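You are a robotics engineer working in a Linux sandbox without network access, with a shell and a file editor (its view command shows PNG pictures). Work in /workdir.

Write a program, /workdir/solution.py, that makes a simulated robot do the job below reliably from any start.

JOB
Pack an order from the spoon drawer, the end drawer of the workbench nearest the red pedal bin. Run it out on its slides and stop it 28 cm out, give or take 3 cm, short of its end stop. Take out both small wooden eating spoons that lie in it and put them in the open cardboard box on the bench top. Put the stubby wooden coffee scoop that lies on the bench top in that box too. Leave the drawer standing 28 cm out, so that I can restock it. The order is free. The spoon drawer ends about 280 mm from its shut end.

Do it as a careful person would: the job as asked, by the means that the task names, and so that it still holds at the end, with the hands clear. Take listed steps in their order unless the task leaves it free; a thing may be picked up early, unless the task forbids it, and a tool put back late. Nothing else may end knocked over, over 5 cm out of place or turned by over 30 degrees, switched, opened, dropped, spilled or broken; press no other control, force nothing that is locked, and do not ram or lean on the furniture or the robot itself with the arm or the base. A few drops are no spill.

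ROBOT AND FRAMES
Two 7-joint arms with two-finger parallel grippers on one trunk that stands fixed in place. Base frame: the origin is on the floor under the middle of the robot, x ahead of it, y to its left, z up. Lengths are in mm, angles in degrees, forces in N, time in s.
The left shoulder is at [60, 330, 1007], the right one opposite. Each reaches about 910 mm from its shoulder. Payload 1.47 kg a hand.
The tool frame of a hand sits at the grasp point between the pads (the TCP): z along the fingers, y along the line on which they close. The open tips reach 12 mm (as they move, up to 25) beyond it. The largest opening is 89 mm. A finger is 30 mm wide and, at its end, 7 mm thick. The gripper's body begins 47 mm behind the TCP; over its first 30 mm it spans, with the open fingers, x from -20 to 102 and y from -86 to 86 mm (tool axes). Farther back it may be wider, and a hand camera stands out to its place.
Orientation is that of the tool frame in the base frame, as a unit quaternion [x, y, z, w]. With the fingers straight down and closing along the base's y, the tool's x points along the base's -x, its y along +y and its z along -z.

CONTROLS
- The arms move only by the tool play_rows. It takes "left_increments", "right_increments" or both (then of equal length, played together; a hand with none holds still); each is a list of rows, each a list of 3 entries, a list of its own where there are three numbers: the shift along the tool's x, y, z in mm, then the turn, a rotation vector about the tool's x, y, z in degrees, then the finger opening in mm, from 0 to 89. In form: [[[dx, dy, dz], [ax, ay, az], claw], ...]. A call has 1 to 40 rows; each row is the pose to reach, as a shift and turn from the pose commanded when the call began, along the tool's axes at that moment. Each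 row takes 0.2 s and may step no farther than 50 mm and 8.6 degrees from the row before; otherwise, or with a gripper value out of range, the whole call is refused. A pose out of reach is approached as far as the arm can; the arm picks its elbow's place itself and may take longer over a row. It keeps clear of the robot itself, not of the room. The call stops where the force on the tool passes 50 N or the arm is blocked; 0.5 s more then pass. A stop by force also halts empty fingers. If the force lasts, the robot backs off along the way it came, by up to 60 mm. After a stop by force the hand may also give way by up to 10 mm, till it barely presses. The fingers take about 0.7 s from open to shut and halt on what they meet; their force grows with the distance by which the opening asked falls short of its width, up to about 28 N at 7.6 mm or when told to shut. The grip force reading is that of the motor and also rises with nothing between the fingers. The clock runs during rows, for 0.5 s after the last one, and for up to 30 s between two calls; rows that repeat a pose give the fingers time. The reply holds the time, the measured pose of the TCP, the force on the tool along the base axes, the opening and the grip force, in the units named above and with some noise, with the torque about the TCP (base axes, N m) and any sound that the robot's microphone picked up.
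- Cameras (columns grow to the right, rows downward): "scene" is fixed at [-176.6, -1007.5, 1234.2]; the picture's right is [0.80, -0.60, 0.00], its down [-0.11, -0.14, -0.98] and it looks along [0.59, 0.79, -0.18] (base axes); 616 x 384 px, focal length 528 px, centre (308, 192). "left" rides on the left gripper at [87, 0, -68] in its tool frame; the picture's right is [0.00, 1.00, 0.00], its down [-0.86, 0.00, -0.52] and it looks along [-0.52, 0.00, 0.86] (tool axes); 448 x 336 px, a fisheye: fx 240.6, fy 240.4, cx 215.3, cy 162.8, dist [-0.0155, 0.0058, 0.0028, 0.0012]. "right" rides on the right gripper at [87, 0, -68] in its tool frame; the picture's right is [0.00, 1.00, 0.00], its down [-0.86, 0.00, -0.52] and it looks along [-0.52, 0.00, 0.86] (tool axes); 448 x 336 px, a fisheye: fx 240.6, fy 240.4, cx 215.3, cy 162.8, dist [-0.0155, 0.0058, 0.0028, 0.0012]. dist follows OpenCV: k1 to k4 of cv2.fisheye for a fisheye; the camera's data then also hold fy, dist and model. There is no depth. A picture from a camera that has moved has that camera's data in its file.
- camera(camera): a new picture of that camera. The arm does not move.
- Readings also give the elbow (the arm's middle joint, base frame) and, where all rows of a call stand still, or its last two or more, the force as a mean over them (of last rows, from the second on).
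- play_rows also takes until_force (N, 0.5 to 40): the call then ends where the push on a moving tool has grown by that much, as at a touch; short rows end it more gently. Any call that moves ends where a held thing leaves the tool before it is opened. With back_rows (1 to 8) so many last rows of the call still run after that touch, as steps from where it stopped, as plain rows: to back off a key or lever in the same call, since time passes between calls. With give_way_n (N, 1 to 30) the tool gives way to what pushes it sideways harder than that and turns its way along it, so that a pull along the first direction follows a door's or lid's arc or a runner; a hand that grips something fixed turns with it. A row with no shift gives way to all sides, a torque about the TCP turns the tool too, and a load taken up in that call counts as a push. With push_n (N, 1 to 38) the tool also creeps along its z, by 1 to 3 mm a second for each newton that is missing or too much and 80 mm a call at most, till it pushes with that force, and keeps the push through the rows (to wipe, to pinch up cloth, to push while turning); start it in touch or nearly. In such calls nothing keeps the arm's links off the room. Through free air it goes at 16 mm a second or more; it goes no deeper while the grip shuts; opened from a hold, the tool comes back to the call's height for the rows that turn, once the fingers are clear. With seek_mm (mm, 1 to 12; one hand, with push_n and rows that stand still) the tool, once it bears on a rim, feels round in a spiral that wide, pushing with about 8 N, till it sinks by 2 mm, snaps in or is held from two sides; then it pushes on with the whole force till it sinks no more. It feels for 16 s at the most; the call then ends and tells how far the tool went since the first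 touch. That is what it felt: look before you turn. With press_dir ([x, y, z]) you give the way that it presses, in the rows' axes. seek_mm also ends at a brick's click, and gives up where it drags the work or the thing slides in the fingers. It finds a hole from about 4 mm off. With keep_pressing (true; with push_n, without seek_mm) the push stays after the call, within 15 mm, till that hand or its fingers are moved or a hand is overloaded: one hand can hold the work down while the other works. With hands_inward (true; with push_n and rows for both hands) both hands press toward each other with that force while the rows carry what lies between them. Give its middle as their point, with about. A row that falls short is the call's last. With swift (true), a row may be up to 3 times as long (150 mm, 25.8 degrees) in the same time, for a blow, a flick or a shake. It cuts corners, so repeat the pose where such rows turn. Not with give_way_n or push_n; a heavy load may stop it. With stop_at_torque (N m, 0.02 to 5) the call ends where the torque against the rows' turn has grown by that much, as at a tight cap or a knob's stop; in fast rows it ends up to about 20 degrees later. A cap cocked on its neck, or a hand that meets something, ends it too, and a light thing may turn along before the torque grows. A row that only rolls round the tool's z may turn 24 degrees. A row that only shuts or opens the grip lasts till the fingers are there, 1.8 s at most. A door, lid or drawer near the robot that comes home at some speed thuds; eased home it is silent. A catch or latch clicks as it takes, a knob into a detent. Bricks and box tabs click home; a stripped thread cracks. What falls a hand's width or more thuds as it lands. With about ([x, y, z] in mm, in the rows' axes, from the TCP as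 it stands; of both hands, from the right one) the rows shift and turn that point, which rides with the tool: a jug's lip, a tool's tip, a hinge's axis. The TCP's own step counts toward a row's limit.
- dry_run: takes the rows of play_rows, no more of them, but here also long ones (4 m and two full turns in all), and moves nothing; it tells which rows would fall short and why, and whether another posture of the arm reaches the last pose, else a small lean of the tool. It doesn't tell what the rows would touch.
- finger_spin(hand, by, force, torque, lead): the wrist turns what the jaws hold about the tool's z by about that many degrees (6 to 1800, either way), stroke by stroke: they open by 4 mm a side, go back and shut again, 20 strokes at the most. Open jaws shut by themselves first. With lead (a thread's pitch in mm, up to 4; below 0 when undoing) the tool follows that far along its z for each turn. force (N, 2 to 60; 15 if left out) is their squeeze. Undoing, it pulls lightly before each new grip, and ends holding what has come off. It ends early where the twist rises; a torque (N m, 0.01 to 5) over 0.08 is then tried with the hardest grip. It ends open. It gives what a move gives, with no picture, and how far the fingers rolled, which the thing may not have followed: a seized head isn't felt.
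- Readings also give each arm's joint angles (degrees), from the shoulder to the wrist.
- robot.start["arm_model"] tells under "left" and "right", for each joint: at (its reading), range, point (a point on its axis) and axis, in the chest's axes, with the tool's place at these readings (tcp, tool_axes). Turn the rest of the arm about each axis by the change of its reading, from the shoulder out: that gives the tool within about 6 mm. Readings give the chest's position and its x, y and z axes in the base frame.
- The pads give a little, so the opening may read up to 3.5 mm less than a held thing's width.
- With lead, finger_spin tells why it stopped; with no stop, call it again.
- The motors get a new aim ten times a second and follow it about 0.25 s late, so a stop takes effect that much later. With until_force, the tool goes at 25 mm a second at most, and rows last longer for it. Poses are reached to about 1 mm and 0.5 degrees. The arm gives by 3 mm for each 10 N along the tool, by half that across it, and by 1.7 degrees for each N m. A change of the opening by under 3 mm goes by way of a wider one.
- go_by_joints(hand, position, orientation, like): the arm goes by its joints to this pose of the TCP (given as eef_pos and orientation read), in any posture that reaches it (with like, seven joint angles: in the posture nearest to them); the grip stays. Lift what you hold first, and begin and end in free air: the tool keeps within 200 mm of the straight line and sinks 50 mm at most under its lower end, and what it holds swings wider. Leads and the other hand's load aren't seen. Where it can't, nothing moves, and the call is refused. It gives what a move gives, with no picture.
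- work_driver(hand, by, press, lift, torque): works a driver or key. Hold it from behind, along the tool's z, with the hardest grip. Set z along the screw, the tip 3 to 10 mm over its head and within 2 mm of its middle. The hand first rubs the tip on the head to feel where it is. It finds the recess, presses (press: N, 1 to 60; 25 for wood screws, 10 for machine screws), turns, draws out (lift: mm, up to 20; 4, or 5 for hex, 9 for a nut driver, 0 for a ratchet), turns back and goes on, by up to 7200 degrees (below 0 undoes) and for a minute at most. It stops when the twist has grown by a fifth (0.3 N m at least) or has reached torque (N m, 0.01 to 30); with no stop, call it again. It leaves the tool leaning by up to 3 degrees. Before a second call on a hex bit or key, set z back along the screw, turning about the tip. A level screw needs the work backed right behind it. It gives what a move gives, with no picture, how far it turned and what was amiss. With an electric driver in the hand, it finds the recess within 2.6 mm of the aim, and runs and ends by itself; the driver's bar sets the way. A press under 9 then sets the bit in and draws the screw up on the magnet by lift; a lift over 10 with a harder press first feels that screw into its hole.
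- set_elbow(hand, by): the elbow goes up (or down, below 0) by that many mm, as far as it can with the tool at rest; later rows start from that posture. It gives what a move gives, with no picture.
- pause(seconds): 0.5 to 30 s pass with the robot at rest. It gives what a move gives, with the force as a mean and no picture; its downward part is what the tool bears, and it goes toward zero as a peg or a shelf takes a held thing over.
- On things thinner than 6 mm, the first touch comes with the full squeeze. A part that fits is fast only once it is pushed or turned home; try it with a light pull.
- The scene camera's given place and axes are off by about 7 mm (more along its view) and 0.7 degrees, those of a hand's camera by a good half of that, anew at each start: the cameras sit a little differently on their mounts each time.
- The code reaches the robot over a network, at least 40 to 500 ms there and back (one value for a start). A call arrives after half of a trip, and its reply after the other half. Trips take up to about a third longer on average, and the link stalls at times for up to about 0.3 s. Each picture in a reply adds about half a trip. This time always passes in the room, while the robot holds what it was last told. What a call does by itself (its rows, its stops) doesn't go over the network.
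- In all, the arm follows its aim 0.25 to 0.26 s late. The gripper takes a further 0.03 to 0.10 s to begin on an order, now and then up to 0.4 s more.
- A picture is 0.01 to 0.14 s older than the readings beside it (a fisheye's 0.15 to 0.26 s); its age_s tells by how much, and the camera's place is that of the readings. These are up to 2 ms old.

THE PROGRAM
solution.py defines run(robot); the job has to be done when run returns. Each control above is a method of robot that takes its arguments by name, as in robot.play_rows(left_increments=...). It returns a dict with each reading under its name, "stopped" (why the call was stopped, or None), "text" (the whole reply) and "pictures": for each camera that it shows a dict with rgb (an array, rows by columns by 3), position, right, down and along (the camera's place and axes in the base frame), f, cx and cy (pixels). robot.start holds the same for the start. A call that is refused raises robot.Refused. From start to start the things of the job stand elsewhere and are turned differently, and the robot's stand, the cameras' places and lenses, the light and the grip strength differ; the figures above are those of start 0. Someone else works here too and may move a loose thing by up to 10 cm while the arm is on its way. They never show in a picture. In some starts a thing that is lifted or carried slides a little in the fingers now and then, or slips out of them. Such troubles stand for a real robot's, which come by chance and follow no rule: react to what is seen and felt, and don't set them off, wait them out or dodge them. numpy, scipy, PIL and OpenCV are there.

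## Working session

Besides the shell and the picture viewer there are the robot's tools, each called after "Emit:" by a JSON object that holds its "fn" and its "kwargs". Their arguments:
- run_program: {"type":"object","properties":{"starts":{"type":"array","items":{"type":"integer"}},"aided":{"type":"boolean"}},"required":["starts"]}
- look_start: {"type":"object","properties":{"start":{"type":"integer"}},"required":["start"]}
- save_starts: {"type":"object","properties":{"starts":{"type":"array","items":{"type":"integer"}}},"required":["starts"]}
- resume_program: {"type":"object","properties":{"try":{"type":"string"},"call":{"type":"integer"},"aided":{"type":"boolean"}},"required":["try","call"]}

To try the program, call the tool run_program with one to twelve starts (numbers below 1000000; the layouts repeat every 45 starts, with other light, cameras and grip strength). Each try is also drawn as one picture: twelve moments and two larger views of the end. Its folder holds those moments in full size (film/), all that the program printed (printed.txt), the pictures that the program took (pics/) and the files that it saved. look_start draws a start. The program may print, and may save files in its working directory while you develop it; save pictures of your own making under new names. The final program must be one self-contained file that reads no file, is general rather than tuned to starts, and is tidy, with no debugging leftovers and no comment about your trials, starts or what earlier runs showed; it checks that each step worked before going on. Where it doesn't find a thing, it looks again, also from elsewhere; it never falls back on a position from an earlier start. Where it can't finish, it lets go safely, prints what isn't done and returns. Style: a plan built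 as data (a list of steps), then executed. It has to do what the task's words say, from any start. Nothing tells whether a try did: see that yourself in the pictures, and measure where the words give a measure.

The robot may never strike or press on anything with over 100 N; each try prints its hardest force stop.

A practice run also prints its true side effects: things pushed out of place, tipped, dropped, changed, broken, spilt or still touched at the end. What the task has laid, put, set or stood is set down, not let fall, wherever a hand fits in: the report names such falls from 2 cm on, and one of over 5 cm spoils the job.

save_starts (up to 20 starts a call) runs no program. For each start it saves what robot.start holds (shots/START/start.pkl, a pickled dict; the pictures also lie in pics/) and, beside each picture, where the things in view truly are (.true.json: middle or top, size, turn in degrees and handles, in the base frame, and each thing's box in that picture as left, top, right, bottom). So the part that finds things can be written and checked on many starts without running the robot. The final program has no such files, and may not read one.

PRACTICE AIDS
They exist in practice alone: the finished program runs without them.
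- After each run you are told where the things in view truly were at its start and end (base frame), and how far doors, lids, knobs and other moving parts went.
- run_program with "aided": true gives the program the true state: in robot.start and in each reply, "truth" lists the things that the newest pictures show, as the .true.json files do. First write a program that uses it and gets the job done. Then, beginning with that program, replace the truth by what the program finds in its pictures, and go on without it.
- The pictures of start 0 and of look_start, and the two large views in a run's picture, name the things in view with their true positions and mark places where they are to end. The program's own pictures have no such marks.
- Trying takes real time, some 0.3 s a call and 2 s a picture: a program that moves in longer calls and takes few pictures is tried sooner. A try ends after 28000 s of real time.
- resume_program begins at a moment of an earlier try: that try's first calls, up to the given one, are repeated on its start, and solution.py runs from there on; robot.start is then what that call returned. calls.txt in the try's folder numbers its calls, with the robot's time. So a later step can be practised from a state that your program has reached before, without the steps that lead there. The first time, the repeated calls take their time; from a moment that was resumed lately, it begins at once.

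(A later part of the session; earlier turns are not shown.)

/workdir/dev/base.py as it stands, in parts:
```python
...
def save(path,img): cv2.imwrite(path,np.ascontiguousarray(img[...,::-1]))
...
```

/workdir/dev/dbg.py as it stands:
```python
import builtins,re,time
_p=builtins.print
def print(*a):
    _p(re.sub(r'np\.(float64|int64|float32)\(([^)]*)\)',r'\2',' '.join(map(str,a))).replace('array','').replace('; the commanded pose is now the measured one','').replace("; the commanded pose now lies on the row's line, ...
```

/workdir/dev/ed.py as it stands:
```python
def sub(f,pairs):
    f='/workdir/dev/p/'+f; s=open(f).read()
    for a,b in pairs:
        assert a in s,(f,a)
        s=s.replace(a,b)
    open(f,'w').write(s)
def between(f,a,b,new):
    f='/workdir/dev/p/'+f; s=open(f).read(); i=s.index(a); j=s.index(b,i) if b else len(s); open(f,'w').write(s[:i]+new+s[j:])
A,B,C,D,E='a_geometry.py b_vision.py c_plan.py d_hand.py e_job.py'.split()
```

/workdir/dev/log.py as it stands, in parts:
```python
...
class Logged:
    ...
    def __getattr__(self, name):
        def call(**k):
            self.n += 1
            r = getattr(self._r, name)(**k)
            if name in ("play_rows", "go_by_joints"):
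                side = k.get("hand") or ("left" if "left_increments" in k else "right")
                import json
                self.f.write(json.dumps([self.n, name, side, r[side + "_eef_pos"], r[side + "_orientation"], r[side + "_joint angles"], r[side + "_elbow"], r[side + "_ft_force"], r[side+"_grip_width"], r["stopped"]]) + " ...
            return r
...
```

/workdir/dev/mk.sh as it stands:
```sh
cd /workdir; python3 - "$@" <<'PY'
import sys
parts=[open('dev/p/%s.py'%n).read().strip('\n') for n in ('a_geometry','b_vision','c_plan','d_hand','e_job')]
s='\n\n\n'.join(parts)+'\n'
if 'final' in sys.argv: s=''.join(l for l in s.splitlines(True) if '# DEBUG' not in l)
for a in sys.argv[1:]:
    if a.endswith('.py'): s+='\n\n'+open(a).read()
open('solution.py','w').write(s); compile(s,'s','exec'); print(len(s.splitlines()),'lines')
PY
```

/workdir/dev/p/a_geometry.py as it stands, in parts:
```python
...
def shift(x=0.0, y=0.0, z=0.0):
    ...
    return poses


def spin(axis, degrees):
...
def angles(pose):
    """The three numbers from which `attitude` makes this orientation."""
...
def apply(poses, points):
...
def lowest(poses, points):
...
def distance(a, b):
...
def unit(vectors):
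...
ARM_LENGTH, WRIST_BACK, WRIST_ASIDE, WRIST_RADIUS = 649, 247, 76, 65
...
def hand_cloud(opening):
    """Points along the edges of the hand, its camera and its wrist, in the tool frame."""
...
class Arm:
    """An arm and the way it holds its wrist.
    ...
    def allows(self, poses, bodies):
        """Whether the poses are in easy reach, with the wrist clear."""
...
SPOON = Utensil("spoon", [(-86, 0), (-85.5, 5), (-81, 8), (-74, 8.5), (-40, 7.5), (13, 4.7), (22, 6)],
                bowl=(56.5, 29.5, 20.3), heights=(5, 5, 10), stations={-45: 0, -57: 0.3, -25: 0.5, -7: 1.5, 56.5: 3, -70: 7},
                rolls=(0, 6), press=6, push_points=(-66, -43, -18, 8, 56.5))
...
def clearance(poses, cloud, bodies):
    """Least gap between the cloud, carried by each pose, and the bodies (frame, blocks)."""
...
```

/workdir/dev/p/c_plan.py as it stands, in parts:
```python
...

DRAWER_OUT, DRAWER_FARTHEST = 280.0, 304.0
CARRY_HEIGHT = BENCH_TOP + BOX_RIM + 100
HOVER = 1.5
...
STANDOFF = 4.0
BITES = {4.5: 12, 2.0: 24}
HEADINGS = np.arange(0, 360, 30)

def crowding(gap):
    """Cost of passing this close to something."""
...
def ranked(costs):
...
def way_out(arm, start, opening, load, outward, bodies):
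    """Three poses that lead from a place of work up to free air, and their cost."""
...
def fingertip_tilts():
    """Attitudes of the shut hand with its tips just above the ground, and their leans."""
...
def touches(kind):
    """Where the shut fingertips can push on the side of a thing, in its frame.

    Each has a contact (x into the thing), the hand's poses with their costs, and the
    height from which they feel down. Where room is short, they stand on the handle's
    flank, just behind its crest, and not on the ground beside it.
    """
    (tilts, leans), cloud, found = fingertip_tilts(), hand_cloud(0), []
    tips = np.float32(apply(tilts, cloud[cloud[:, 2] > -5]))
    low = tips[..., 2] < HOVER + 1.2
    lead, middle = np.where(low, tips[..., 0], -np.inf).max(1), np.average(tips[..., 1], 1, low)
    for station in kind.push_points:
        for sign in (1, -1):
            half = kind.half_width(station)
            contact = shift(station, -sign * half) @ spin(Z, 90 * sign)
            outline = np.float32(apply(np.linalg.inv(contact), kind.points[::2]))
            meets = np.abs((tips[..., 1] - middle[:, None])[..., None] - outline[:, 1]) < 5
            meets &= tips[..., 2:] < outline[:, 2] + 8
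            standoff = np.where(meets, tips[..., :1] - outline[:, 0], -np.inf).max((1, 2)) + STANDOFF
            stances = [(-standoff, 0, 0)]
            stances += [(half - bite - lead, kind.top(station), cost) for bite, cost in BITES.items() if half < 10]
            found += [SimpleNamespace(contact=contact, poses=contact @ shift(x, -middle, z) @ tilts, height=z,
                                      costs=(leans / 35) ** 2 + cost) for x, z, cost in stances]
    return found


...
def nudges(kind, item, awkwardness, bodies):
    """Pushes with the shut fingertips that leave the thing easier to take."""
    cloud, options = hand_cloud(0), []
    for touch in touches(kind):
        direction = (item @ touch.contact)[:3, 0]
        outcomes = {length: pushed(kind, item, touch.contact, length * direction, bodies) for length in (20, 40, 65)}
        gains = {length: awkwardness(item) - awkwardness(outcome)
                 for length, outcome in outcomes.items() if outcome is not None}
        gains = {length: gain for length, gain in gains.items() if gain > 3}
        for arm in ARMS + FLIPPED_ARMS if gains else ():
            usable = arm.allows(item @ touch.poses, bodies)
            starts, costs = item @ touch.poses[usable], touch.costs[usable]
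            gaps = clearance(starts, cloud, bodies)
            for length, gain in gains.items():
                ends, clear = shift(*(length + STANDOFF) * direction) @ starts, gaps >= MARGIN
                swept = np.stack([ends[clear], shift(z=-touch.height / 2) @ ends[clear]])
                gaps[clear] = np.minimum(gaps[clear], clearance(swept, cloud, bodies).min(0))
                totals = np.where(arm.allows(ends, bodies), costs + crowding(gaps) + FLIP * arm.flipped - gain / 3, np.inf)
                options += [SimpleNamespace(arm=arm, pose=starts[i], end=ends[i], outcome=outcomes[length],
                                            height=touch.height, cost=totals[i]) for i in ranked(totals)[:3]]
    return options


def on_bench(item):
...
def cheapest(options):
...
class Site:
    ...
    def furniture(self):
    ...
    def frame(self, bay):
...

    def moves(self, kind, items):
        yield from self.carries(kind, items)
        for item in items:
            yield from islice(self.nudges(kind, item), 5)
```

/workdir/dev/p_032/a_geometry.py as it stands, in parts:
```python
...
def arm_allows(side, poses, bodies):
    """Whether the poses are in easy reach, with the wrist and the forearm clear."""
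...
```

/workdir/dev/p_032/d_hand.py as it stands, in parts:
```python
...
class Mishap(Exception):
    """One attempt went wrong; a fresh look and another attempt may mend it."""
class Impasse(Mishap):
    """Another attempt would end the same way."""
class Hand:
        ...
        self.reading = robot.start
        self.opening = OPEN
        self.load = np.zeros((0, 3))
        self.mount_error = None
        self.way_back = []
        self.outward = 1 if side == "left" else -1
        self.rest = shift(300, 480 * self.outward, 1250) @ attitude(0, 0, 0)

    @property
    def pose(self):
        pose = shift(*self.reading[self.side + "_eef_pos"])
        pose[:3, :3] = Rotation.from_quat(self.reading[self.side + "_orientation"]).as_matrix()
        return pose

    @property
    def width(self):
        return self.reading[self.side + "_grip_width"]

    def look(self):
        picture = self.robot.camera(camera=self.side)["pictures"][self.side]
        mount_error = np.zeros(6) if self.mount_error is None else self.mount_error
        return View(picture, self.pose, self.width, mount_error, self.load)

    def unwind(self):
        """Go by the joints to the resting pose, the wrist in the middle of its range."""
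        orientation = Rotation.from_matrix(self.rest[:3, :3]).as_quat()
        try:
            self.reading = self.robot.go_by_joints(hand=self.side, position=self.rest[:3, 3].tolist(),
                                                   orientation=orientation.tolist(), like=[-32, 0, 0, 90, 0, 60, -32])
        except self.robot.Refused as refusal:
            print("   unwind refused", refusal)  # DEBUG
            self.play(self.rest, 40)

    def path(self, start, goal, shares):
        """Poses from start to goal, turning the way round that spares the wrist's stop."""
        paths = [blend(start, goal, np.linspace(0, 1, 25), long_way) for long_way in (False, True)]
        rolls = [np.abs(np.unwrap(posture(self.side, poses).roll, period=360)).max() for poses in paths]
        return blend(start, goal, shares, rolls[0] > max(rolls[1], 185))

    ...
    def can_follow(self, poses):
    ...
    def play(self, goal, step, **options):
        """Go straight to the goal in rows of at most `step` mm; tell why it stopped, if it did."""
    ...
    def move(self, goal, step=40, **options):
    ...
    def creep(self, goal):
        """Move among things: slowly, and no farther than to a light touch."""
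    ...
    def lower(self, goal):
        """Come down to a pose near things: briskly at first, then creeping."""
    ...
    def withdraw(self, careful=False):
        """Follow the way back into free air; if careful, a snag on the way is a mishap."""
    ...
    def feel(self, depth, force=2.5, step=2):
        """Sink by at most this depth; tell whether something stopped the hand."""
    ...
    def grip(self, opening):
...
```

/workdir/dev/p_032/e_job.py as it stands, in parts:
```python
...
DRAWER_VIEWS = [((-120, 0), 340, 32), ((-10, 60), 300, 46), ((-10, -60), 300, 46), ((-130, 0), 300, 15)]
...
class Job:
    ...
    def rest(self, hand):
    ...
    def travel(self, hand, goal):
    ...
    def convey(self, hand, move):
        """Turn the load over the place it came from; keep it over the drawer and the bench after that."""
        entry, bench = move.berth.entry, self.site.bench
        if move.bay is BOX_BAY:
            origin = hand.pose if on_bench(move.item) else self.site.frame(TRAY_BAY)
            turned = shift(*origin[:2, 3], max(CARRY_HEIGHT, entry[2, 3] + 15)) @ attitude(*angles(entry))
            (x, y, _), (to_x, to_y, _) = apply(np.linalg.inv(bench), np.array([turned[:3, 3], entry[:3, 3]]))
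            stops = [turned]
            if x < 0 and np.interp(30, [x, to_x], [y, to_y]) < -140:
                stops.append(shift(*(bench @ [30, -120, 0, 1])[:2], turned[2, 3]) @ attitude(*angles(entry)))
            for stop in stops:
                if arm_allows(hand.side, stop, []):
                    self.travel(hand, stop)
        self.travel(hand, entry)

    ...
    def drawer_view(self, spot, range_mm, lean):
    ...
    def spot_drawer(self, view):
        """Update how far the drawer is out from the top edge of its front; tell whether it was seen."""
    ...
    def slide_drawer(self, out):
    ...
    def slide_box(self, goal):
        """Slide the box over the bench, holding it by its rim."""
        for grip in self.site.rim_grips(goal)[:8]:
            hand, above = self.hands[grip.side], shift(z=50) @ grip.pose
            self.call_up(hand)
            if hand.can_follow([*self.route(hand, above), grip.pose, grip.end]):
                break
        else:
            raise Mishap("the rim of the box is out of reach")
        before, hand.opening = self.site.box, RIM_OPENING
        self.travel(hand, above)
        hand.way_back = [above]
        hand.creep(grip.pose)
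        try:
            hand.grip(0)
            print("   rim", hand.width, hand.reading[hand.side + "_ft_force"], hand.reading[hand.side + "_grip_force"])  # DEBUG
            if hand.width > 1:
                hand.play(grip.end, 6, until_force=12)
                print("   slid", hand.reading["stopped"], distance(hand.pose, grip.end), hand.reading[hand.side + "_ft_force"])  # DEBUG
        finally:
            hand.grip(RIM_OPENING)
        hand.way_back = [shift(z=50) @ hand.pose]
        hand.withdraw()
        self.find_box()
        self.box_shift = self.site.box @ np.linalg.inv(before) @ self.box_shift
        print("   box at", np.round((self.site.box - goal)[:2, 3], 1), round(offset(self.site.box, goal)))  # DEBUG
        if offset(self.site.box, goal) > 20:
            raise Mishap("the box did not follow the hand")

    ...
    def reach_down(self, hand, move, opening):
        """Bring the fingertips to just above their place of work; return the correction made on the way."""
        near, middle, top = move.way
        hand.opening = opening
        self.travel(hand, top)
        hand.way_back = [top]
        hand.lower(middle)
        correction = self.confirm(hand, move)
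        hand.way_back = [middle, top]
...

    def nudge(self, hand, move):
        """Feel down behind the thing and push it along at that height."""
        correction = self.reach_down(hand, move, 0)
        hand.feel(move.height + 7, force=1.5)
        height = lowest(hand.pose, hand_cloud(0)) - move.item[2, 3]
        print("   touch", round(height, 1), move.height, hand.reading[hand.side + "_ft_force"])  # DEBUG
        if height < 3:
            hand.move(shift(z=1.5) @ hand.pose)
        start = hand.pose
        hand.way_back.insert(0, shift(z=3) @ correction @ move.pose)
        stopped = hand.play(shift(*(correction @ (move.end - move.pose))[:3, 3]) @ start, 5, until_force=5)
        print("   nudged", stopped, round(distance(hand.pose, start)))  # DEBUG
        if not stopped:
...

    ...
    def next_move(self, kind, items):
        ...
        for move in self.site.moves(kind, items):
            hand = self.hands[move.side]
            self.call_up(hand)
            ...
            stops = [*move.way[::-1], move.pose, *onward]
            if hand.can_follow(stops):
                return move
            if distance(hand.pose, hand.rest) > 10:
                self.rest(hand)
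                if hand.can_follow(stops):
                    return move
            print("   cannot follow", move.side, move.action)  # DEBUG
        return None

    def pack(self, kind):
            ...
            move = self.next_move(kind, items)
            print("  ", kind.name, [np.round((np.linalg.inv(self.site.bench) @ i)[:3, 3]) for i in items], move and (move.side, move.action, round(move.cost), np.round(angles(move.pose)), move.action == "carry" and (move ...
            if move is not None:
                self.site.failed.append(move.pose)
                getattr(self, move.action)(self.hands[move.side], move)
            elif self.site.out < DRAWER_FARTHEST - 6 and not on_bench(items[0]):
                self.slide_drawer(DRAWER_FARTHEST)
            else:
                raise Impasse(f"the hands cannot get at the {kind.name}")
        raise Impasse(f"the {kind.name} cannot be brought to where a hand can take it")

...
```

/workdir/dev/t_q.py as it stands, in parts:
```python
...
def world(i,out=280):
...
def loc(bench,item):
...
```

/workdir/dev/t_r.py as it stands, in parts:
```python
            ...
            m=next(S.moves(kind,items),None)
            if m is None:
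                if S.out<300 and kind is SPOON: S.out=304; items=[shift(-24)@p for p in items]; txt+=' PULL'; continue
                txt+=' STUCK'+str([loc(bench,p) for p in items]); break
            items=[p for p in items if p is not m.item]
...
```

```bash
cd /workdir; cat runs/030_start47/printed.txt runs/029_start48/printed.txt runs/028_start48/printed.txt | cut -c1-200; grep -n "" runs/032_start124/calls.txt | sed -n '395,470p' | awk '{printf "%s %s %s; ", $1,$2,$4}'
```

```text
[(([ 39., 120.]), -18), (([ 16., -48.]), 131)]
0 touch True 7.8 [0.4, -0.2, 1.1]
 None [-0.6, 0.1, 0.7] [ 1.2 0.7 -1.9]
[(([ 38., 120.]), -18), (([-26., -63.]), 113)]
the left hand did not arrive (stopped in row 7 (left hand): TOUCH)
[(([ 70., 120.]), -18), (([ 7., -63.]), 113)]
the left hand did not arrive (stopped in row 5 (left hand): TOUCH)
[(([ 70., 120.]), -18), (([ 7., -63.]), 113)]
the left hand did not arrive (stopped in row 4 (left hand): TOUCH)
[(([ 71., 120.]), -18), (([ 7., -63.]), 113)]
[849.7 215.8 912.1] [30.47117164 -5.17699135 1.90175997] 36.8
28 28.4 0.1 [-0.1, -0.2, 0.3] [849.7 215.8 912.1]
22 20.4 1.9 [-0.5, -1.1, 2.6] [849.9 215.7 914. ]
18 20.4 4.6 [-0.5, -0.3, 3.6] [849.8 215.7 914.3]
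14 17.3 6.4 [-1.4, 0.9, 5.3] [849.9 215.4 916.5]
10 16.8 19.5 [-0.9, -0.3, 5.1] [850.2 215.4 916.6]
5 16.8 19.5 [-0.9, 1.3, 5.5] [850.3 215.4 916.6]
0 16.8 19.1 [0.4, -0.5, 5.8] [850.3 215.4 916.6]
[842. 218.8 915.4] [ 26.51462146 -23.40181429 -11.08598418] 38.0
28 27.8 0.1 [-0.1, 0.5, -0.2] [842. 218.9 915.4]
22 21.8 0.0 [0.8, -0.2, -0.5] [842. 218.8 915.4]
18 17.7 0.1 [-0.1, -0.3, -0.1] [842. 218.8 915.4]
14 14.3 1.1 [-0.3, 0.2, 3.1] [842.1 218.9 916.4]
10 8.5 0.0 [0.0, 0.3, 4.4] [842. 220.2 917.5]
5 3.9 2.5 [0.0, 0.9, 4.4] [842.1 220.2 917.8]
0 3.9 2.1 [-0.7, 0.3, 4.1] [842.2 220.1 917.8]
395:395 1014.9 dry_run; 396:396 1018.1 play_rows; 397:397 1021.5 play_rows; 398:398 1024.2 play_rows; 399:399 1026.1 play_rows; 400:400 1027.9 play_rows; 401:401 1029.9 play_rows; 402:402 1032.7 play_rows; 403:403 1036.5 play_rows; 404:404 1037.6 dry_run; 405:405 1040.8 play_rows; 406:406 1041.2 camera; 407:407 1046.9 play_rows; 408:408 1049.2 go_by_joints; 409:409 1049.5 dry_run; 410:410 1049.8 dry_run; 411:411 1056.4 play_rows; 412:412 1060.2 play_rows; 413:413 1062.9 play_rows; 414:414 1063.2 camera; 415:415 1066.5 play_rows; 416:416 1069.5 play_rows; 417:417 1074.5 play_rows; 418:418 1076.3 play_rows; 419:419 1079.8 go_by_joints; 420:420 1081.5 go_by_joints; 421:421 1081.9 dry_run; 422:422 1087.3 play_rows; 423:423 1087.5 camera; 424:424 1088.7 dry_run; 425:425 1090.9 play_rows; 426:426 1091.2 camera; 427:427 1094.4 dry_run; 428:428 1097.6 play_rows; 429:429 1101.0 play_rows; 430:430 1103.8 play_rows; 431:431 1105.6 play_rows; 432:432 1107.4 play_rows; 433:433 1109.2 play_rows; 434:434 1112.0 play_rows; 435:435 1115.7 play_rows; 436:436 1116.8 dry_run; 437:437 1120.1 play_rows; 438:438 1120.4 camera; 439:439 1126.5 play_rows; 440:440 1128.7 go_by_joints; 441:441 1129.1 dry_run; 442:442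 1129.4 dry_run; 443:443 1136.0 play_rows; 444:444 1139.8 play_rows; 445:445 1142.4 play_rows; 446:446 1142.7 camera; 447:447 1145.7 play_rows; 448:448 1148.5 play_rows; 449:449 1153.5 play_rows; 450:450 1155.3 play_rows; 451:451 1158.8 go_by_joints; 452:452 1160.6 go_by_joints; 453:453 1160.9 dry_run; 454:454 1166.3 play_rows; 455:455 1166.6 camera; 456:456 1167.7 dry_run; 457:457 1169.9 play_rows; 458:458 1170.2 camera; 459:459 1173.3 dry_run; 460:460 1176.5 play_rows; 461:461 1179.9 play_rows; 462:462 1182.7 play_rows; 463:463 1184.5 play_rows; 464:464 1186.3 play_rows; 465:465 1188.2 play_rows; 466:466 1191.0 play_rows; 467:467 1194.8 play_rows; 468:468 1195.9 dry_run; 469:469 1199.2 play_rows; 470:470 1199.5 camera; 
```

```bash
cd /workdir; cat > /tmp/e.py <<'EOF'
exec(open('/workdir/dev/ed.py').read())
between(D,'    def unwind(self):','    def path(','''    def swing(self, pose, like):
        """Go to the pose by the joints, in the posture nearest to `like`; tell whether that could be done."""
        orientation = Rotation.from_matrix(pose[:3, :3]).as_quat()
        try:
            self.reading = self.robot.go_by_joints(hand=self.side, position=pose[:3, 3].tolist(),
                                                   orientation=orientation.tolist(), like=like)
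        except self.robot.Refused as refusal:  # DEBUG
            print("   swing refused", refusal)  # DEBUG
            return False  # DEBUG
        except self.robot.Refused:
            return False
        return distance(self.pose, pose) < 10

    def unwind(self):
        """Go to the resting pose, the wrist in the middle of its range."""
        if not self.swing(self.rest, [-32, 0, 0, 90, 0, 60, -32]):
            self.play(self.rest, 40)

    def flip(self, pose):
        """Go to the pose with the wrist on top; tell whether it is."""
        posture = Arm(self.side, flipped=True).posture(pose)
        arrived = self.swing(pose, [-75, -50, 85, 85, -140, -45, float(posture.roll * self.outward)])
        print("   flip", arrived, self.reading[self.side + "_joint angles"], round(float(posture.roll * self.outward)))  # DEBUG
        return arrived and np.linalg.norm(apply(pose, self.wrist) - posture.wrist) < WRIST_ASIDE

''')
sub(D,[('''    def look(self):''','''    @property
    def wrist(self):
        """Where the wrist stands in the tool frame."""
        roll = self.reading[self.side + "_joint angles"][6] * self.outward
        return apply(spin(Z, roll), np.array([[-WRIST_ASIDE, 0, -WRIST_BACK]]))

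    def look(self):'''),
('posture(self.side, poses).roll','Arm(self.side).posture(poses).roll')])
sub(E,[('arm_allows(hand.side, stop, [])','move.arm.allows(stop, [])'),
('self.hands[grip.side]','self.hands[grip.arm.side]'),
('hand = self.hands[move.side]','hand = self.hands[move.arm.side]'),
('''            if hand.can_follow(stops):
                return move
            if distance(hand.pose, hand.rest) > 10:
''','''            if move.arm.flipped:
                self.rest(hand)
                if hand.flip(shift(-40, 0, 70) @ move.way[-1]) and hand.can_follow(stops):
                    return move
                self.rest(hand)
            elif hand.can_follow(stops):
                return move
            elif distance(hand.pose, hand.rest) > 10:
'''),
('"   cannot follow", move.side,','"   cannot follow", move.arm,'),
('move and (move.side,','move and (move.arm.side + "^" * move.arm.flipped,'),
('''                getattr(self, move.action)(self.hands[move.side], move)
''','''                getattr(self, move.action)(self.hands[move.arm.side], move)
                if move.arm.flipped:
                    self.rest(self.worker)
'''),
('''        hand.way_back = [top]
        hand.lower(middle)
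        correction =''','''        room = clearance(np.stack([middle, near, move.pose]), hand.wrist, self.site.furniture()).min()
        print("   wrist", round(room), round(hand.reading[hand.side + "_joint angles"][6] * hand.outward), np.round(move.arm.posture(np.stack([top, move.pose])).roll))  # DEBUG
        if room < WRIST_RADIUS - 12:
            raise Mishap("there is no room for the wrist")
        hand.way_back = [top]
        hand.lower(middle)
        correction ='''),
])
EOF
python3 /tmp/e.py; sed -i 's/r\[side + "_ft_force"\], r\[side+"_grip_width"\]/r[side + "_ft_force"], r[side + "_moment"], r[side+"_grip_width"]/' dev/log.py
cat > dev/e15.py <<'EOF'
def run(robot):
    robot = Logged(robot)
    job=Job(robot); S=job.site; h=job.left; job.worker=h; h.mount_error=np.zeros(6)
    job.rest(job.hands['right'])
    S.bench=shift(670,48,880); S.out=303
    def spoons():
        v=job.drawer_view(*DRAWER_VIEWS[0]); job.spot_drawer(v); r=robot.camera(camera='left')
        out=[shift(*t['centre'][:2],698)@spin(Z,t['yaw']) for t in r['truth'] if 'eating' in t['name'] and t['centre'][2]<800]
        print(round(S.out),[(np.round((np.linalg.inv(S.bench)@p)[:2,3]),round(np.degrees(np.arctan2(p[1,0],p[0,0])))) for p in out]); return sorted(out,key=lambda p:p[0,3])
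    cloud=hand_cloud(0); tilts,leans=fingertip_tilts()
    tips=apply(tilts,cloud[cloud[:,2]>-5]); low=tips[...,2]<HOVER+1.2
    foot=(tips*low[...,None]).sum(1)/low.sum(1)[:,None]*[1,1,0]
    for k,(station,dx,d) in enumerate([(56.5,4,(-45,0)),(56.5,4,(-45,0)),(56.5,0,(-30,20))]):
        item=spoons()[0]; p=(item@shift(station))[:3,3]+dx*X
        poses=shift(*(p+Z*15-foot).T)@tilts; bodies=S.furniture(); best=[]
        for arm in (Arm('left'),Arm('left',True)):
            ends=shift(*d)@poses
            gaps=np.minimum(clearance(poses,cloud,bodies),clearance(shift(z=-10)@ends,cloud,bodies))
            c=np.where(arm.allows(poses,bodies)&arm.allows(ends,bodies),crowding(gaps)+(leans/35)**2+arm.flipped,np.inf)
            for i in ranked(c)[:10]:
                way,cost=way_out(arm,poses[i],0,[],-X,bodies)
                best.append(SimpleNamespace(arm=arm,pose=poses[i],way=way,cost=c[i]+cost))
        m=cheapest(best)[0]; print(k,m.arm,np.round(angles(m.pose)),round(m.cost,1))
        near,mid,top=m.way; h.opening=0
        try:
            job.rest(h)
            if m.arm.flipped: h.flip(shift(-40,0,70)@top)
            job.travel(h,top); h.way_back=[top]; h.lower(mid); h.way_back=[mid,top]; h.creep(near); h.creep(m.pose); h.way_back=[near,mid,top]
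            t=h.feel(18,force=1.5); print('touch',t,round(lowest(h.pose,cloud)-698,1),h.reading['left_ft_force']); h.look(); robot.camera(camera='scene')
            goal=shift(*d)@h.pose
            s=h.play(goal,5,until_force=5); print('  ',s,h.reading['left_ft_force'],(h.pose-goal)[:3,3].round(1)); h.look()
            h.move(shift(z=15)@h.pose); h.way_back=[mid,top]
        except Mishap as e: print(e)
        h.withdraw(); job.rest(h)
    spoons()
EOF
sh dev/mk.sh dev/dbg.py dev/log.py dev/e15.py
```

```text
1602 lines
```

Emit:
{"fn": "resume_program", "kwargs": {"try": "032_start124", "call": 406, "aided": true}}

```text
start 124: the program ran to its end; ended at 1207 s after 71 calls; force stops 0; side effects: order box was pushed out of place; picture: runs/034_start124/film.png
truly, at the start (base frame, mm): spoon drawer middle [866.0, 48.0, 723.0], slid to 0.0 (shut 0.0, open 330.0); order box middle [842.0, -113.0, 925.0], turned -83.0 degrees; finished coffee scoop middle [846.0, 276.0, 890.0], turned -72.0 degrees
truly, at the end (base frame, mm): spoon drawer middle [558.0, 48.0, 723.0], slid to 307.3 (shut 0.0, open 330.0); finished eating spoon middle [730.0, 104.0, 704.0], turned -106.0 degrees; order box middle [755.0, -63.0, 925.0], turned -87.0 degrees; finished eating spoon middle [590.0, -93.0, 704.0], turned 165.0 degrees; finished coffee scoop middle [846.0, 276.0, 890.0], turned -72.0 degrees
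truly, parts that move: spoon drawer slides from 0 (shut) to 330 (open) mm: 0 at the start, 0 to 307.6 on the way, 307.3 at the end; scoop drawer slides from 0 (shut) to 330 (open) mm: 0 at the start, 0 to 0 on the way, 0 at the end
305 [(([60., 56.]), -106), (([ -53., -134.]), 178)]
0 Arm(side='left', flipped=False) [12. -0. 90.] 0.1
touch True 10.5 [-0.2, 0.2, 0.0]
 None [-0.1, -0.3, -0.3] [-0.3 0.8 -0.1]
305 [(([60., 56.]), -106), (([ -58., -136.]), 178)]
1 Arm(side='left', flipped=False) [12. -0. 90.] 0.1
touch True 10.4 [0.5, 0.1, 0.1]
 None [0.5, -0.1, 0.3] [-0.3 0.3 0.5]
304 [(([60., 56.]), -106), (([ -66., -141.]), 174)]
2 Arm(side='left', flipped=False) [12. -0. 75.] 0.1
touch True 9.2 [0.4, 0.7, 0.3]
 None [-0.4, 1.1, 0.7] [-0.8 0.5 0.2]
305 [(([60., 56.]), -106), (([ -80., -141.]), 165)]
```

```bash
cd /workdir; ls runs/034_start124/pics | grep png | tr '\n' ' '; cat dev/show.py; tail -12 runs/032_start124/printed.txt | cut -c1-200
```

```text
462_left.png 467_left.png 468_left.png 478_left.png 479_scene.png 481_left.png 489_left.png 490_left.png 500_left.png 501_scene.png 503_left.png 511_left.png 512_left.png 522_left.png 523_scene.png 525_left.png 533_left.png 534_left.png import sys; sys.path.insert(0,'/workdir/dev')
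from base import *
import glob
fs=[f for f in sorted(glob.glob(sys.argv[1]+'/pics/*.png')) if '/000_' not in f]
if len(sys.argv)>2: fs=eval('fs['+sys.argv[2]+']')
print([f.split('/')[-1] for f in fs])
ims=[]
for f in fs:
    im=loadpic(f)['rgb']
    if im.shape[1]>448: im=cv2.resize(im,(448,279),interpolation=cv2.INTER_AREA)
    cv2.putText(im,f.split('/')[-1][:-4],(4,14),0,0.5,(255,0,0),1); ims.append(im)
save('/workdir/pics/t.png',tile(ims,4))
 close [(0.89, 8.8)]
 floor True 0.2
 width 19.5 19.1
 entry [(0.72, ([1.6, 7. ]), 7)] 0.67
 laid True 17.1 10 19.2
 box scoop [0.98, 0.82]
 rim 18.5 [0.1, 0.1, 0.9] 28.3
 slid None 0.7529516975696716 [-0.3, -0.1, -0.9]
 box at [0.5 2.2] 3
 slid 278.4 None [3.2, -0.2, 3.7] [ 45. -0. -90.]
The drawer stands 279 mm out.
Not done: pack both spoons
```

```bash
cd /workdir; python3 -c "
from PIL import Image
W=Image.new('RGB',(1344,1008))
for i,n in enumerate(['468','478','481','500','503','522']):
    im=Image.open('runs/034_start124/pics/%s_left.png'%n)
    W.paste(im.resize((672,504),Image.LANCZOS) if 0 else im,((i%3)*448,(i//3)*336))
for i,n in enumerate(['478','500','522']):
    W.paste(Image.open('runs/034_start124/pics/%s_left.png'%n).crop((130,110,300,240)).resize((448,336),Image.LANCZOS),(i*448,672))
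W.save('pics/t.png')"
```

```text
(no output)
```

View /workdir/pics/t.png

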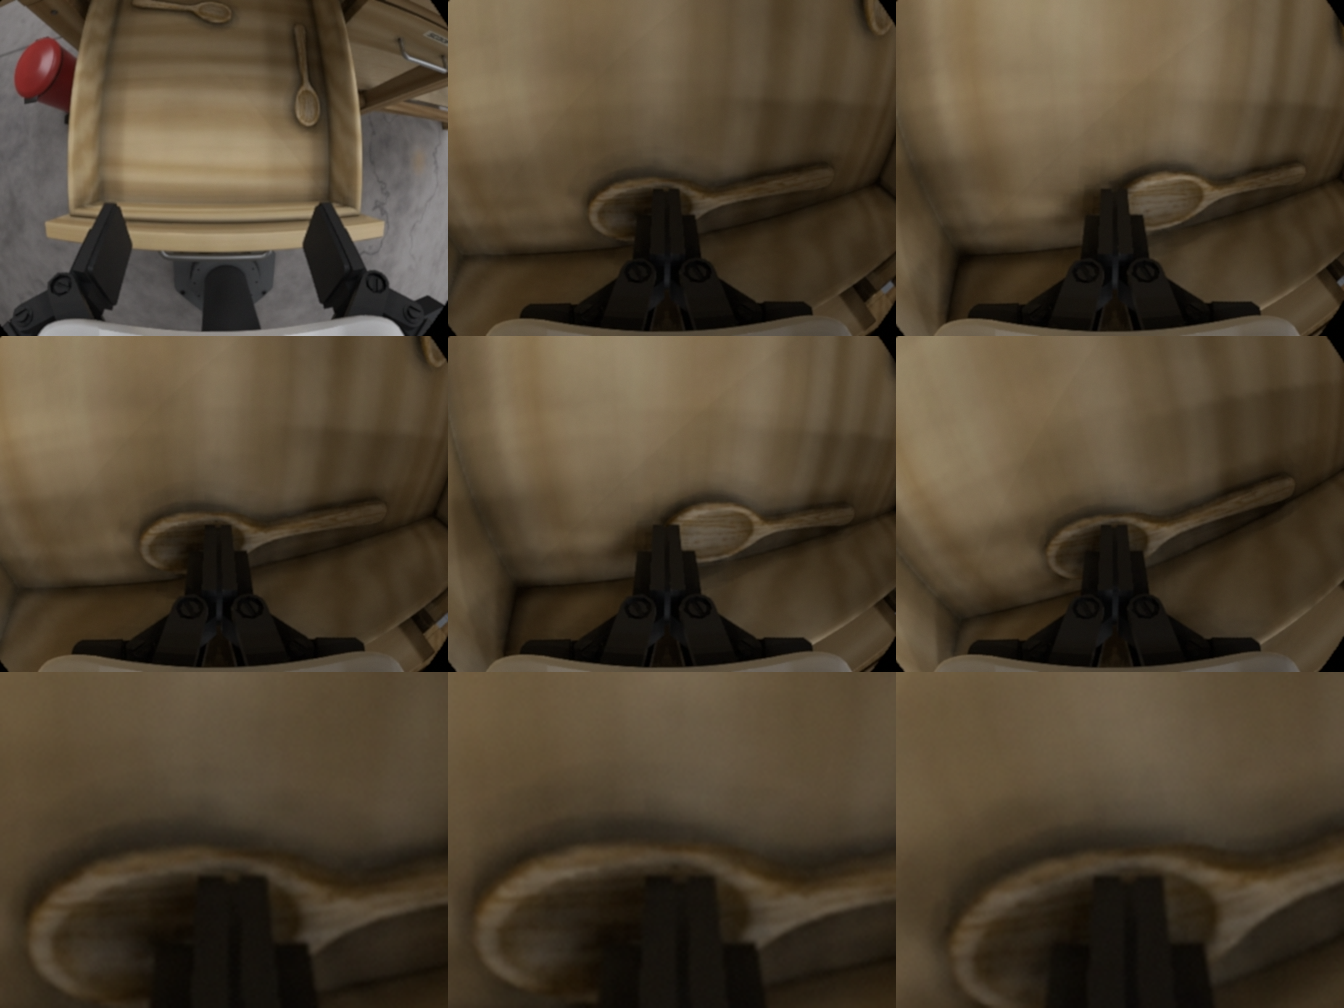

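```bash
cd /workdir; sed -i 's/item=spoons()\[0\]/item=spoons()[-1]/; s/enumerate(\[(56.5,4,(-45,0)),(56.5,4,(-45,0)),(56.5,0,(-30,20))\])/enumerate([(56.5,5,(-45,0)),(56.5,3,(-45,0)),(56.5,3,(-45,0))])/; s/goal=shift(\*d)@h.pose/h.move(shift(z=-0.7*k)@h.pose); print(h.reading["left_ft_force"]); goal=shift(*d)@h.pose/; s/crowding(gaps)+(leans\/35)\*\*2/crowding(gaps)+(leans\/35)**2+20*np.abs(poses[:,0,0]*(np.abs(poses[:,0,1])<2))*0+10*(1-np.abs(poses[:,:3,0]@item[:3,0]))/' dev/e15.py; sh dev/mk.sh dev/dbg.py dev/log.py dev/e15.py
```

```text
1602 lines
```

Emit:
{"fn": "resume_program", "kwargs": {"try": "032_start124", "call": 406, "aided": true}}

```text
start 124: the program ran to its end; ended at 1219 s after 75 calls; force stops 0; side effects: order box was pushed out of place; picture: runs/035_start124/film.png
truly, at the start (base frame, mm): spoon drawer middle [866.0, 48.0, 723.0], slid to 0.0 (shut 0.0, open 330.0); order box middle [842.0, -113.0, 925.0], turned -83.0 degrees; finished coffee scoop middle [846.0, 276.0, 890.0], turned -72.0 degrees
truly, at the end (base frame, mm): spoon drawer middle [558.0, 48.0, 723.0], slid to 307.5 (shut 0.0, open 330.0); finished eating spoon middle [668.0, 108.0, 704.0], turned -97.0 degrees; order box middle [755.0, -63.0, 925.0], turned -87.0 degrees; finished eating spoon middle [617.0, -86.0, 704.0], turned 178.0 degrees; finished coffee scoop middle [846.0, 276.0, 890.0], turned -72.0 degrees
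truly, parts that move: spoon drawer slides from 0 (shut) to 330 (open) mm: 0 at the start, 0 to 307.5 on the way, 307.5 at the end; scoop drawer slides from 0 (shut) to 330 (open) mm: 0 at the start, 0 to 0 on the way, 0 at the end
305 [(([60., 56.]), -106), (([ -53., -134.]), 178)]
0 Arm(side='left', flipped=True) [ 53. 0. -120.] 6.8
 flip True [-89.6, -37.0, 94.3, 76.9, -155.7, -46.1, 76.1] 100
touch True 5.7 [0.4, -0.8, 0.0]
[0.2, -0.4, 0.2]
 None [1.3, 0.1, 3.1] [0. 0.9 0.5]
305 [(([28., 59.]), -105), (([ -53., -134.]), 178)]
1 Arm(side='left', flipped=False) [ 34. -12. -105.] 2.9
touch True 6.8 [-0.5, 0.4, 0.4]
[0.3, 0.7, 2.0]
 None [1.1, 1.1, 0.1] [ 0.8 0.1 -0.9]
305 [(([13., 60.]), -100), (([ -53., -134.]), 178)]
2 Arm(side='left', flipped=False) [ 34. -12. 75.] 1.5
touch True 6.7 [0.8, -0.5, -0.4]
[0.3, 0.5, 2.2]
 stopped in row 7 (left hand): TOUCH [0.2, -0.4, 1.2] [21.8 0.2 0.1]
305 [(([-2., 60.]), -97), (([ -53., -134.]), 178)]
```

```bash
cd /workdir; sed 's/^ids=/BITES={}\nids=/' dev/t_r.py > /tmp/t_r2.py; (python3 /tmp/t_r2.py "[5,23,26,43]" > /tmp/r0.txt 2>&1 &) ; python3 /tmp/t_r2.py "[34,35,39,44,19]"; sleep 3; cat /tmp/r0.txt; python3 - <<'EOF'
exec(open('/workdir/dev/t_q.py').read().split("if __name__")[0])
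for i in range(45):
    bench,drawer,box,spoons,scoop=world(i); print(i,[loc(bench,p) for p in spoons],end=' | ' if i%3<2 else '\n')
EOF
```

```text
34  BOX100/9 PULL stage-l s56 r s-45 c2 f6 | nudge-l^53/0 stage-l s-7 r s-45 c5 f6 | l s-46 c7 f9 | t29
35  PULL STUCK['(64 20 93)', '(44 -142 8)'] l s-38 c9 f17 | t7
39  r s-57 c2 f8 | PULL STUCK['(7 148 -10)'] l s-31 c6 f5 | t23
44  BOX55/12 r s-57 c2 f8 | PULL nudge-l^53/0 r s-57 c7 f11 | r s-38 c5 f7 | t13
19  BOX35/17 stage-l s-57 r s-45 c7 f14 | nudge-l^64/0 stage-l s-45 r s-57 c11 f16 | nudge-l46/0 stage-l s31 r s-46 c4 f9 | t18
5  r s-57 c4 f6 | nudge-l36/0 r s-45 c8 f16 | r s-46 c7 f9 | t10
23  BOX35/14 nudge-l36/0 PULL nudge-l^53/0 r s-57 c8 f11 | STUCK['(-211 -8 -91)'] stage-l s-38 r s-38 c1 f8 | t23
26  r s-57 c2 f8 | PULL STUCK['(-78 141 -167)'] r s-38 c8 f8 | t13
43  stage-l s56 r s-45 c2 f6 | PULL STUCK['(-211 83 92)'] l s-38 c3 f10 | t18
0 ['(-11 92 9)', '(-31 -51 34)'] | 1 ['(-8 -117 175)', '(-121 9 169)'] | 2 ['(37 120 -18)', '(14 -48 131)']
3 ['(-124 84 7)', '(72 -89 -46)'] | 4 ['(-110 81 3)', '(-67 -81 -15)'] | 5 ['(-44 123 20)', '(-180 -48 93)']
6 ['(1 98 -179)', '(-114 -102 36)'] | 7 ['(40 75 173)', '(-137 -128 -162)'] | 8 ['(-131 -112 -8)', '(53 -7 -12)']
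9 ['(-14 75 20)', '(-12 -105 -38)'] | 10 ['(-82 -110 -162)', '(-18 55 39)'] | 11 ['(-86 0 1)', '(-37 -94 178)']
12 ['(-131 -97 -29)', '(-51 129 169)'] | 13 ['(-97 71 -180)', '(-111 -69 -9)'] | 14 ['(-122 93 173)', '(58 -29 -24)']
15 ['(31 115 -4)', '(40 -47 -138)'] | 16 ['(-28 118 -32)', '(-42 -42 27)'] | 17 ['(-60 46 1)', '(-134 -40 -1)']
18 ['(-144 44 -65)', '(-25 -100 180)'] | 19 ['(58 -112 38)', '(32 107 39)'] | 20 ['(-22 111 -154)', '(61 -36 -131)']
21 ['(-136 81 13)', '(48 -38 125)'] | 22 ['(5 123 6)', '(-118 -15 23)'] | 23 ['(-187 -8 -91)', '(66 91 120)']
24 ['(-131 110 -31)', '(-86 -76 -10)'] | 25 ['(-128 119 -148)', '(-150 -48 105)'] | 26 ['(-54 141 -167)', '(-90 -16 33)']
27 ['(-85 83 -6)', '(3 -95 -122)'] | 28 ['(-16 55 -179)', '(-28 -25 -4)'] | 29 ['(-76 63 -178)', '(-132 -109 10)']
30 ['(-96 81 -2)', '(-28 11 10)'] | 31 ['(38 125 -1)', '(13 -59 78)'] | 32 ['(60 8 17)', '(-121 -66 -143)']
33 ['(-69 115 156)', '(-147 -30 129)'] | 34 ['(69 59 -98)', '(79 -71 179)'] | 35 ['(88 20 93)', '(68 -142 8)']
36 ['(22 112 178)', '(19 -113 175)'] | 37 ['(-4 27 -26)', '(-65 -119 163)'] | 38 ['(-124 128 -10)', '(-127 1 -11)']
39 ['(31 148 -10)', '(-97 -38 -38)'] | 40 ['(-64 92 4)', '(-83 -28 -129)'] | 41 ['(-26 89 10)', '(-30 -44 -52)']
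42 ['(-32 -54 0)', '(-38 136 11)'] | 43 ['(-187 83 92)', '(84 -89 179)'] | 44 ['(59 61 92)', '(-92 47 72)']
```

```bash
cd /workdir; cat > /tmp/e.py <<'EOF'
exec(open('/workdir/dev/ed.py').read())
sub(C,[('''    height from which they feel down. Where room is short, they stand on the handle's
    flank, just behind its crest, and not on the ground beside it.
''','''    height from which they feel down. Where there is no room on the ground beside the
    thing, they stand in its bowl, or on its handle's flank just behind the crest.
'''),
('''    lead, middle = np.where(low, tips[..., 0], -np.inf).max(1), np.average(tips[..., 1], 1, low)
''','''    lead, foot, middle = np.where(low, tips[..., 0], -np.inf).max(1), *(np.average(tips[..., i], 1, low) for i in (0, 1))
    broad = np.where(tips[..., 2] < HOVER + 4, np.abs(tips[..., 0] - foot[:, None]), 0).max(1) > 9
'''),
('''            stances += [(half - bite - lead, kind.top(station), cost) for bite, cost in BITES.items() if half < 10]
''','''            if station == kind.bowl:
                stances += [(half - 3 - foot, kind.top(station), np.where(broad, np.inf, 9))]
            else:
                stances += [(half - bite - lead, kind.top(station), cost) for bite, cost in BITES.items()]
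'''),
('DRAWER_FARTHEST = 280.0, 304.0','DRAWER_FARTHEST = 280.0, 302.0'),
('BITES = {4.5: 12, 2.0: 24}\n','BITES = {4.5: 12, 2.0: 20}\nCREST = 8.0\n'),
('usable = arm.allows(item @ touch.poses, bodies)','usable = arm.allows(item @ touch.poses, bodies) & np.isfinite(touch.costs)'),
])
between(E,'    def nudge(self, hand, move):','        if height < 3:','''    def nudge(self, hand, move):
        """Feel down behind the thing, farther behind if the fingers land on top, and push it along at that height."""
        correction = self.reach_down(hand, move, 0)
        above, stroke = hand.pose, (correction @ (move.end - move.pose))[:3, 3]
        for behind in (0, 3, 6):
            cornered = behind and hand.play(shift(*-behind * unit(stroke)) @ above, 2, until_force=2.5)
            hand.feel(move.height + 7, force=1.5)
            height = lowest(hand.pose, hand_cloud(0)) - move.item[2, 3]
            print("   touch", round(height, 1), move.height, cornered, hand.reading[hand.side + "_ft_force"])  # DEBUG
            if cornered or height < CREST:
                break
''')
sub(E,[('''        hand.way_back.insert(0, shift(z=3) @ correction @ move.pose)
        stopped = hand.play(shift(*(correction @ (move.end - move.pose))[:3, 3]) @ start, 5, until_force=5)''','''        hand.way_back.insert(0, above)
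        stopped = hand.play(shift(*stroke + above[:3, 3] * (X + Y) + start[:3, 3] * Z - start[:3, 3]) @ start, 5, until_force=5)'''),
])
sub(E,[('shift(*stroke + above[:3, 3] * (X + Y) + start[:3, 3] * Z - start[:3, 3]) @ start','shift(*stroke + behind * unit(stroke)) @ start'),
('''            if move is not None:
                self.site.failed.append(move.pose)
''','''            if self.site.lies_deep(items, move):
                self.slide_drawer(DRAWER_FARTHEST)
            elif move is None:
                raise Impasse(f"the hands cannot get at the {kind.name}")
            else:
                self.site.failed.append(move.pose)
'''),
('''            elif self.site.out < DRAWER_FARTHEST - 6 and not on_bench(items[0]):
                self.slide_drawer(DRAWER_FARTHEST)
            else:
                raise Impasse(f"the hands cannot get at the {kind.name}")
''',''),
])
sub(C,[('''    def moves(self, kind, items):''','''    def lies_deep(self, items, move):
        """Whether the rest of the drawer's allowed travel would help to get at the things."""
        if self.out > DRAWER_FARTHEST - 8 or on_bench(items[0]):
            return False
        return move is None or (move.action == "nudge" and (np.linalg.inv(self.bench) @ move.item)[0, 3] > 50)

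    def moves(self, kind, items):''')])
s=open('/workdir/dev/t_r.py').read()
s=s.replace("""            if m is None:
                if S.out<300 and kind is SPOON: S.out=304; items=[shift(-24)@p for p in items]; txt+=' PULL'; continue
""","""            if S.lies_deep(items,m): S.out=302; items=[shift(-22)@p for p in items]; txt+=' PULL'; continue
            if m is None:
""")
open('/workdir/dev/t_r.py','w').write(s)
EOF
python3 /tmp/e.py; (python3 dev/t_r.py "[5,23,26,43,3,20,21]" > /tmp/r0.txt 2>&1 &) ; python3 dev/t_r.py "[34,35,39,44,19,15,14]"; sleep 8; cat /tmp/r0.txt
```

```text
34  BOX100/9 PULL stage-l s56 r s-45 c2 f6 | nudge-l^53/0 nudge-l36/0 r s-57 c5 f8 | l s-38 c7 f9 | t29
35  PULL nudge-l^64/9 nudge-r53/9 stage-r s-25 r s-57 c2 f8 | nudge-l36/0 r s-57 c5 f8 | l s-38 c9 f17 | t26
39  r s-57 c2 f8 | nudge-l^53/9 r s-57 c6 f7 | l s-31 c7 f5 | t20
44  BOX55/12 r s-57 c2 f8 | PULL nudge-l^53/0 r s-57 c7 f11 | r s-38 c5 f7 | t16
19  BOX35/17 stage-l s-57 r s-45 c7 f14 | PULL nudge-r46/0 r s-57 c13 f16 | nudge-l46/0 stage-l s31 r s-46 c4 f9 | t26
15  nudge-r36/0 stage-l s-45 r s-57 c3 f8 | nudge-r^53/0 stage-r s-7 r s-57 c5 f8 | stage-l s31 r s-38 c1 f5 | t29
14  r s-57 c12 f16 | stage-r s-45 l s-57 c4 f8 | nudge-l36/0 l s-38 c3 f6 | t19
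5  r s-57 c4 f6 | nudge-l12/9 r s-57 c5 f8 | r s-46 c6 f9 | t16
23  BOX35/14 nudge-l36/9 stage-l s-45 r s-57 c3 f8 | PULL nudge-l^53/0 nudge-l36/0 r s-57 c5 f8 | stage-l s-38 r s-38 c2 f8 | t36
26  r s-57 c2 f8 | nudge-l36/9 stage-r s-45 r s-57 c4 f6 | r s-38 c9 f8 | t21
43  stage-l s56 r s-45 c2 f6 | nudge-l36/9 r s-45 c4 f6 | r s-46 c4 f4 | t20
3  stage-l s-45 l s-45 c2 f6 | PULL stage-r s-70 l s-45 c5 f6 | l s-38 c6 f9 | t18
20  BOX35/18 stage-l s56 r s-57 c9 f16 | PULL nudge-l^53/0 stage-r s-7 r s-57 c7 f12 | nudge-l36/0 l s-46 c9 f17 | t27
21  BOX35/21 stage-l s-25 l s-57 c9 f16 | nudge-r^53/0 stage-r s56 l s-57 c11 f16 | l s31 c11 f15 | t23
```

```bash
cd /workdir; sh dev/mk.sh dev/dbg.py dev/log.py
```

```text
1581 lines
```

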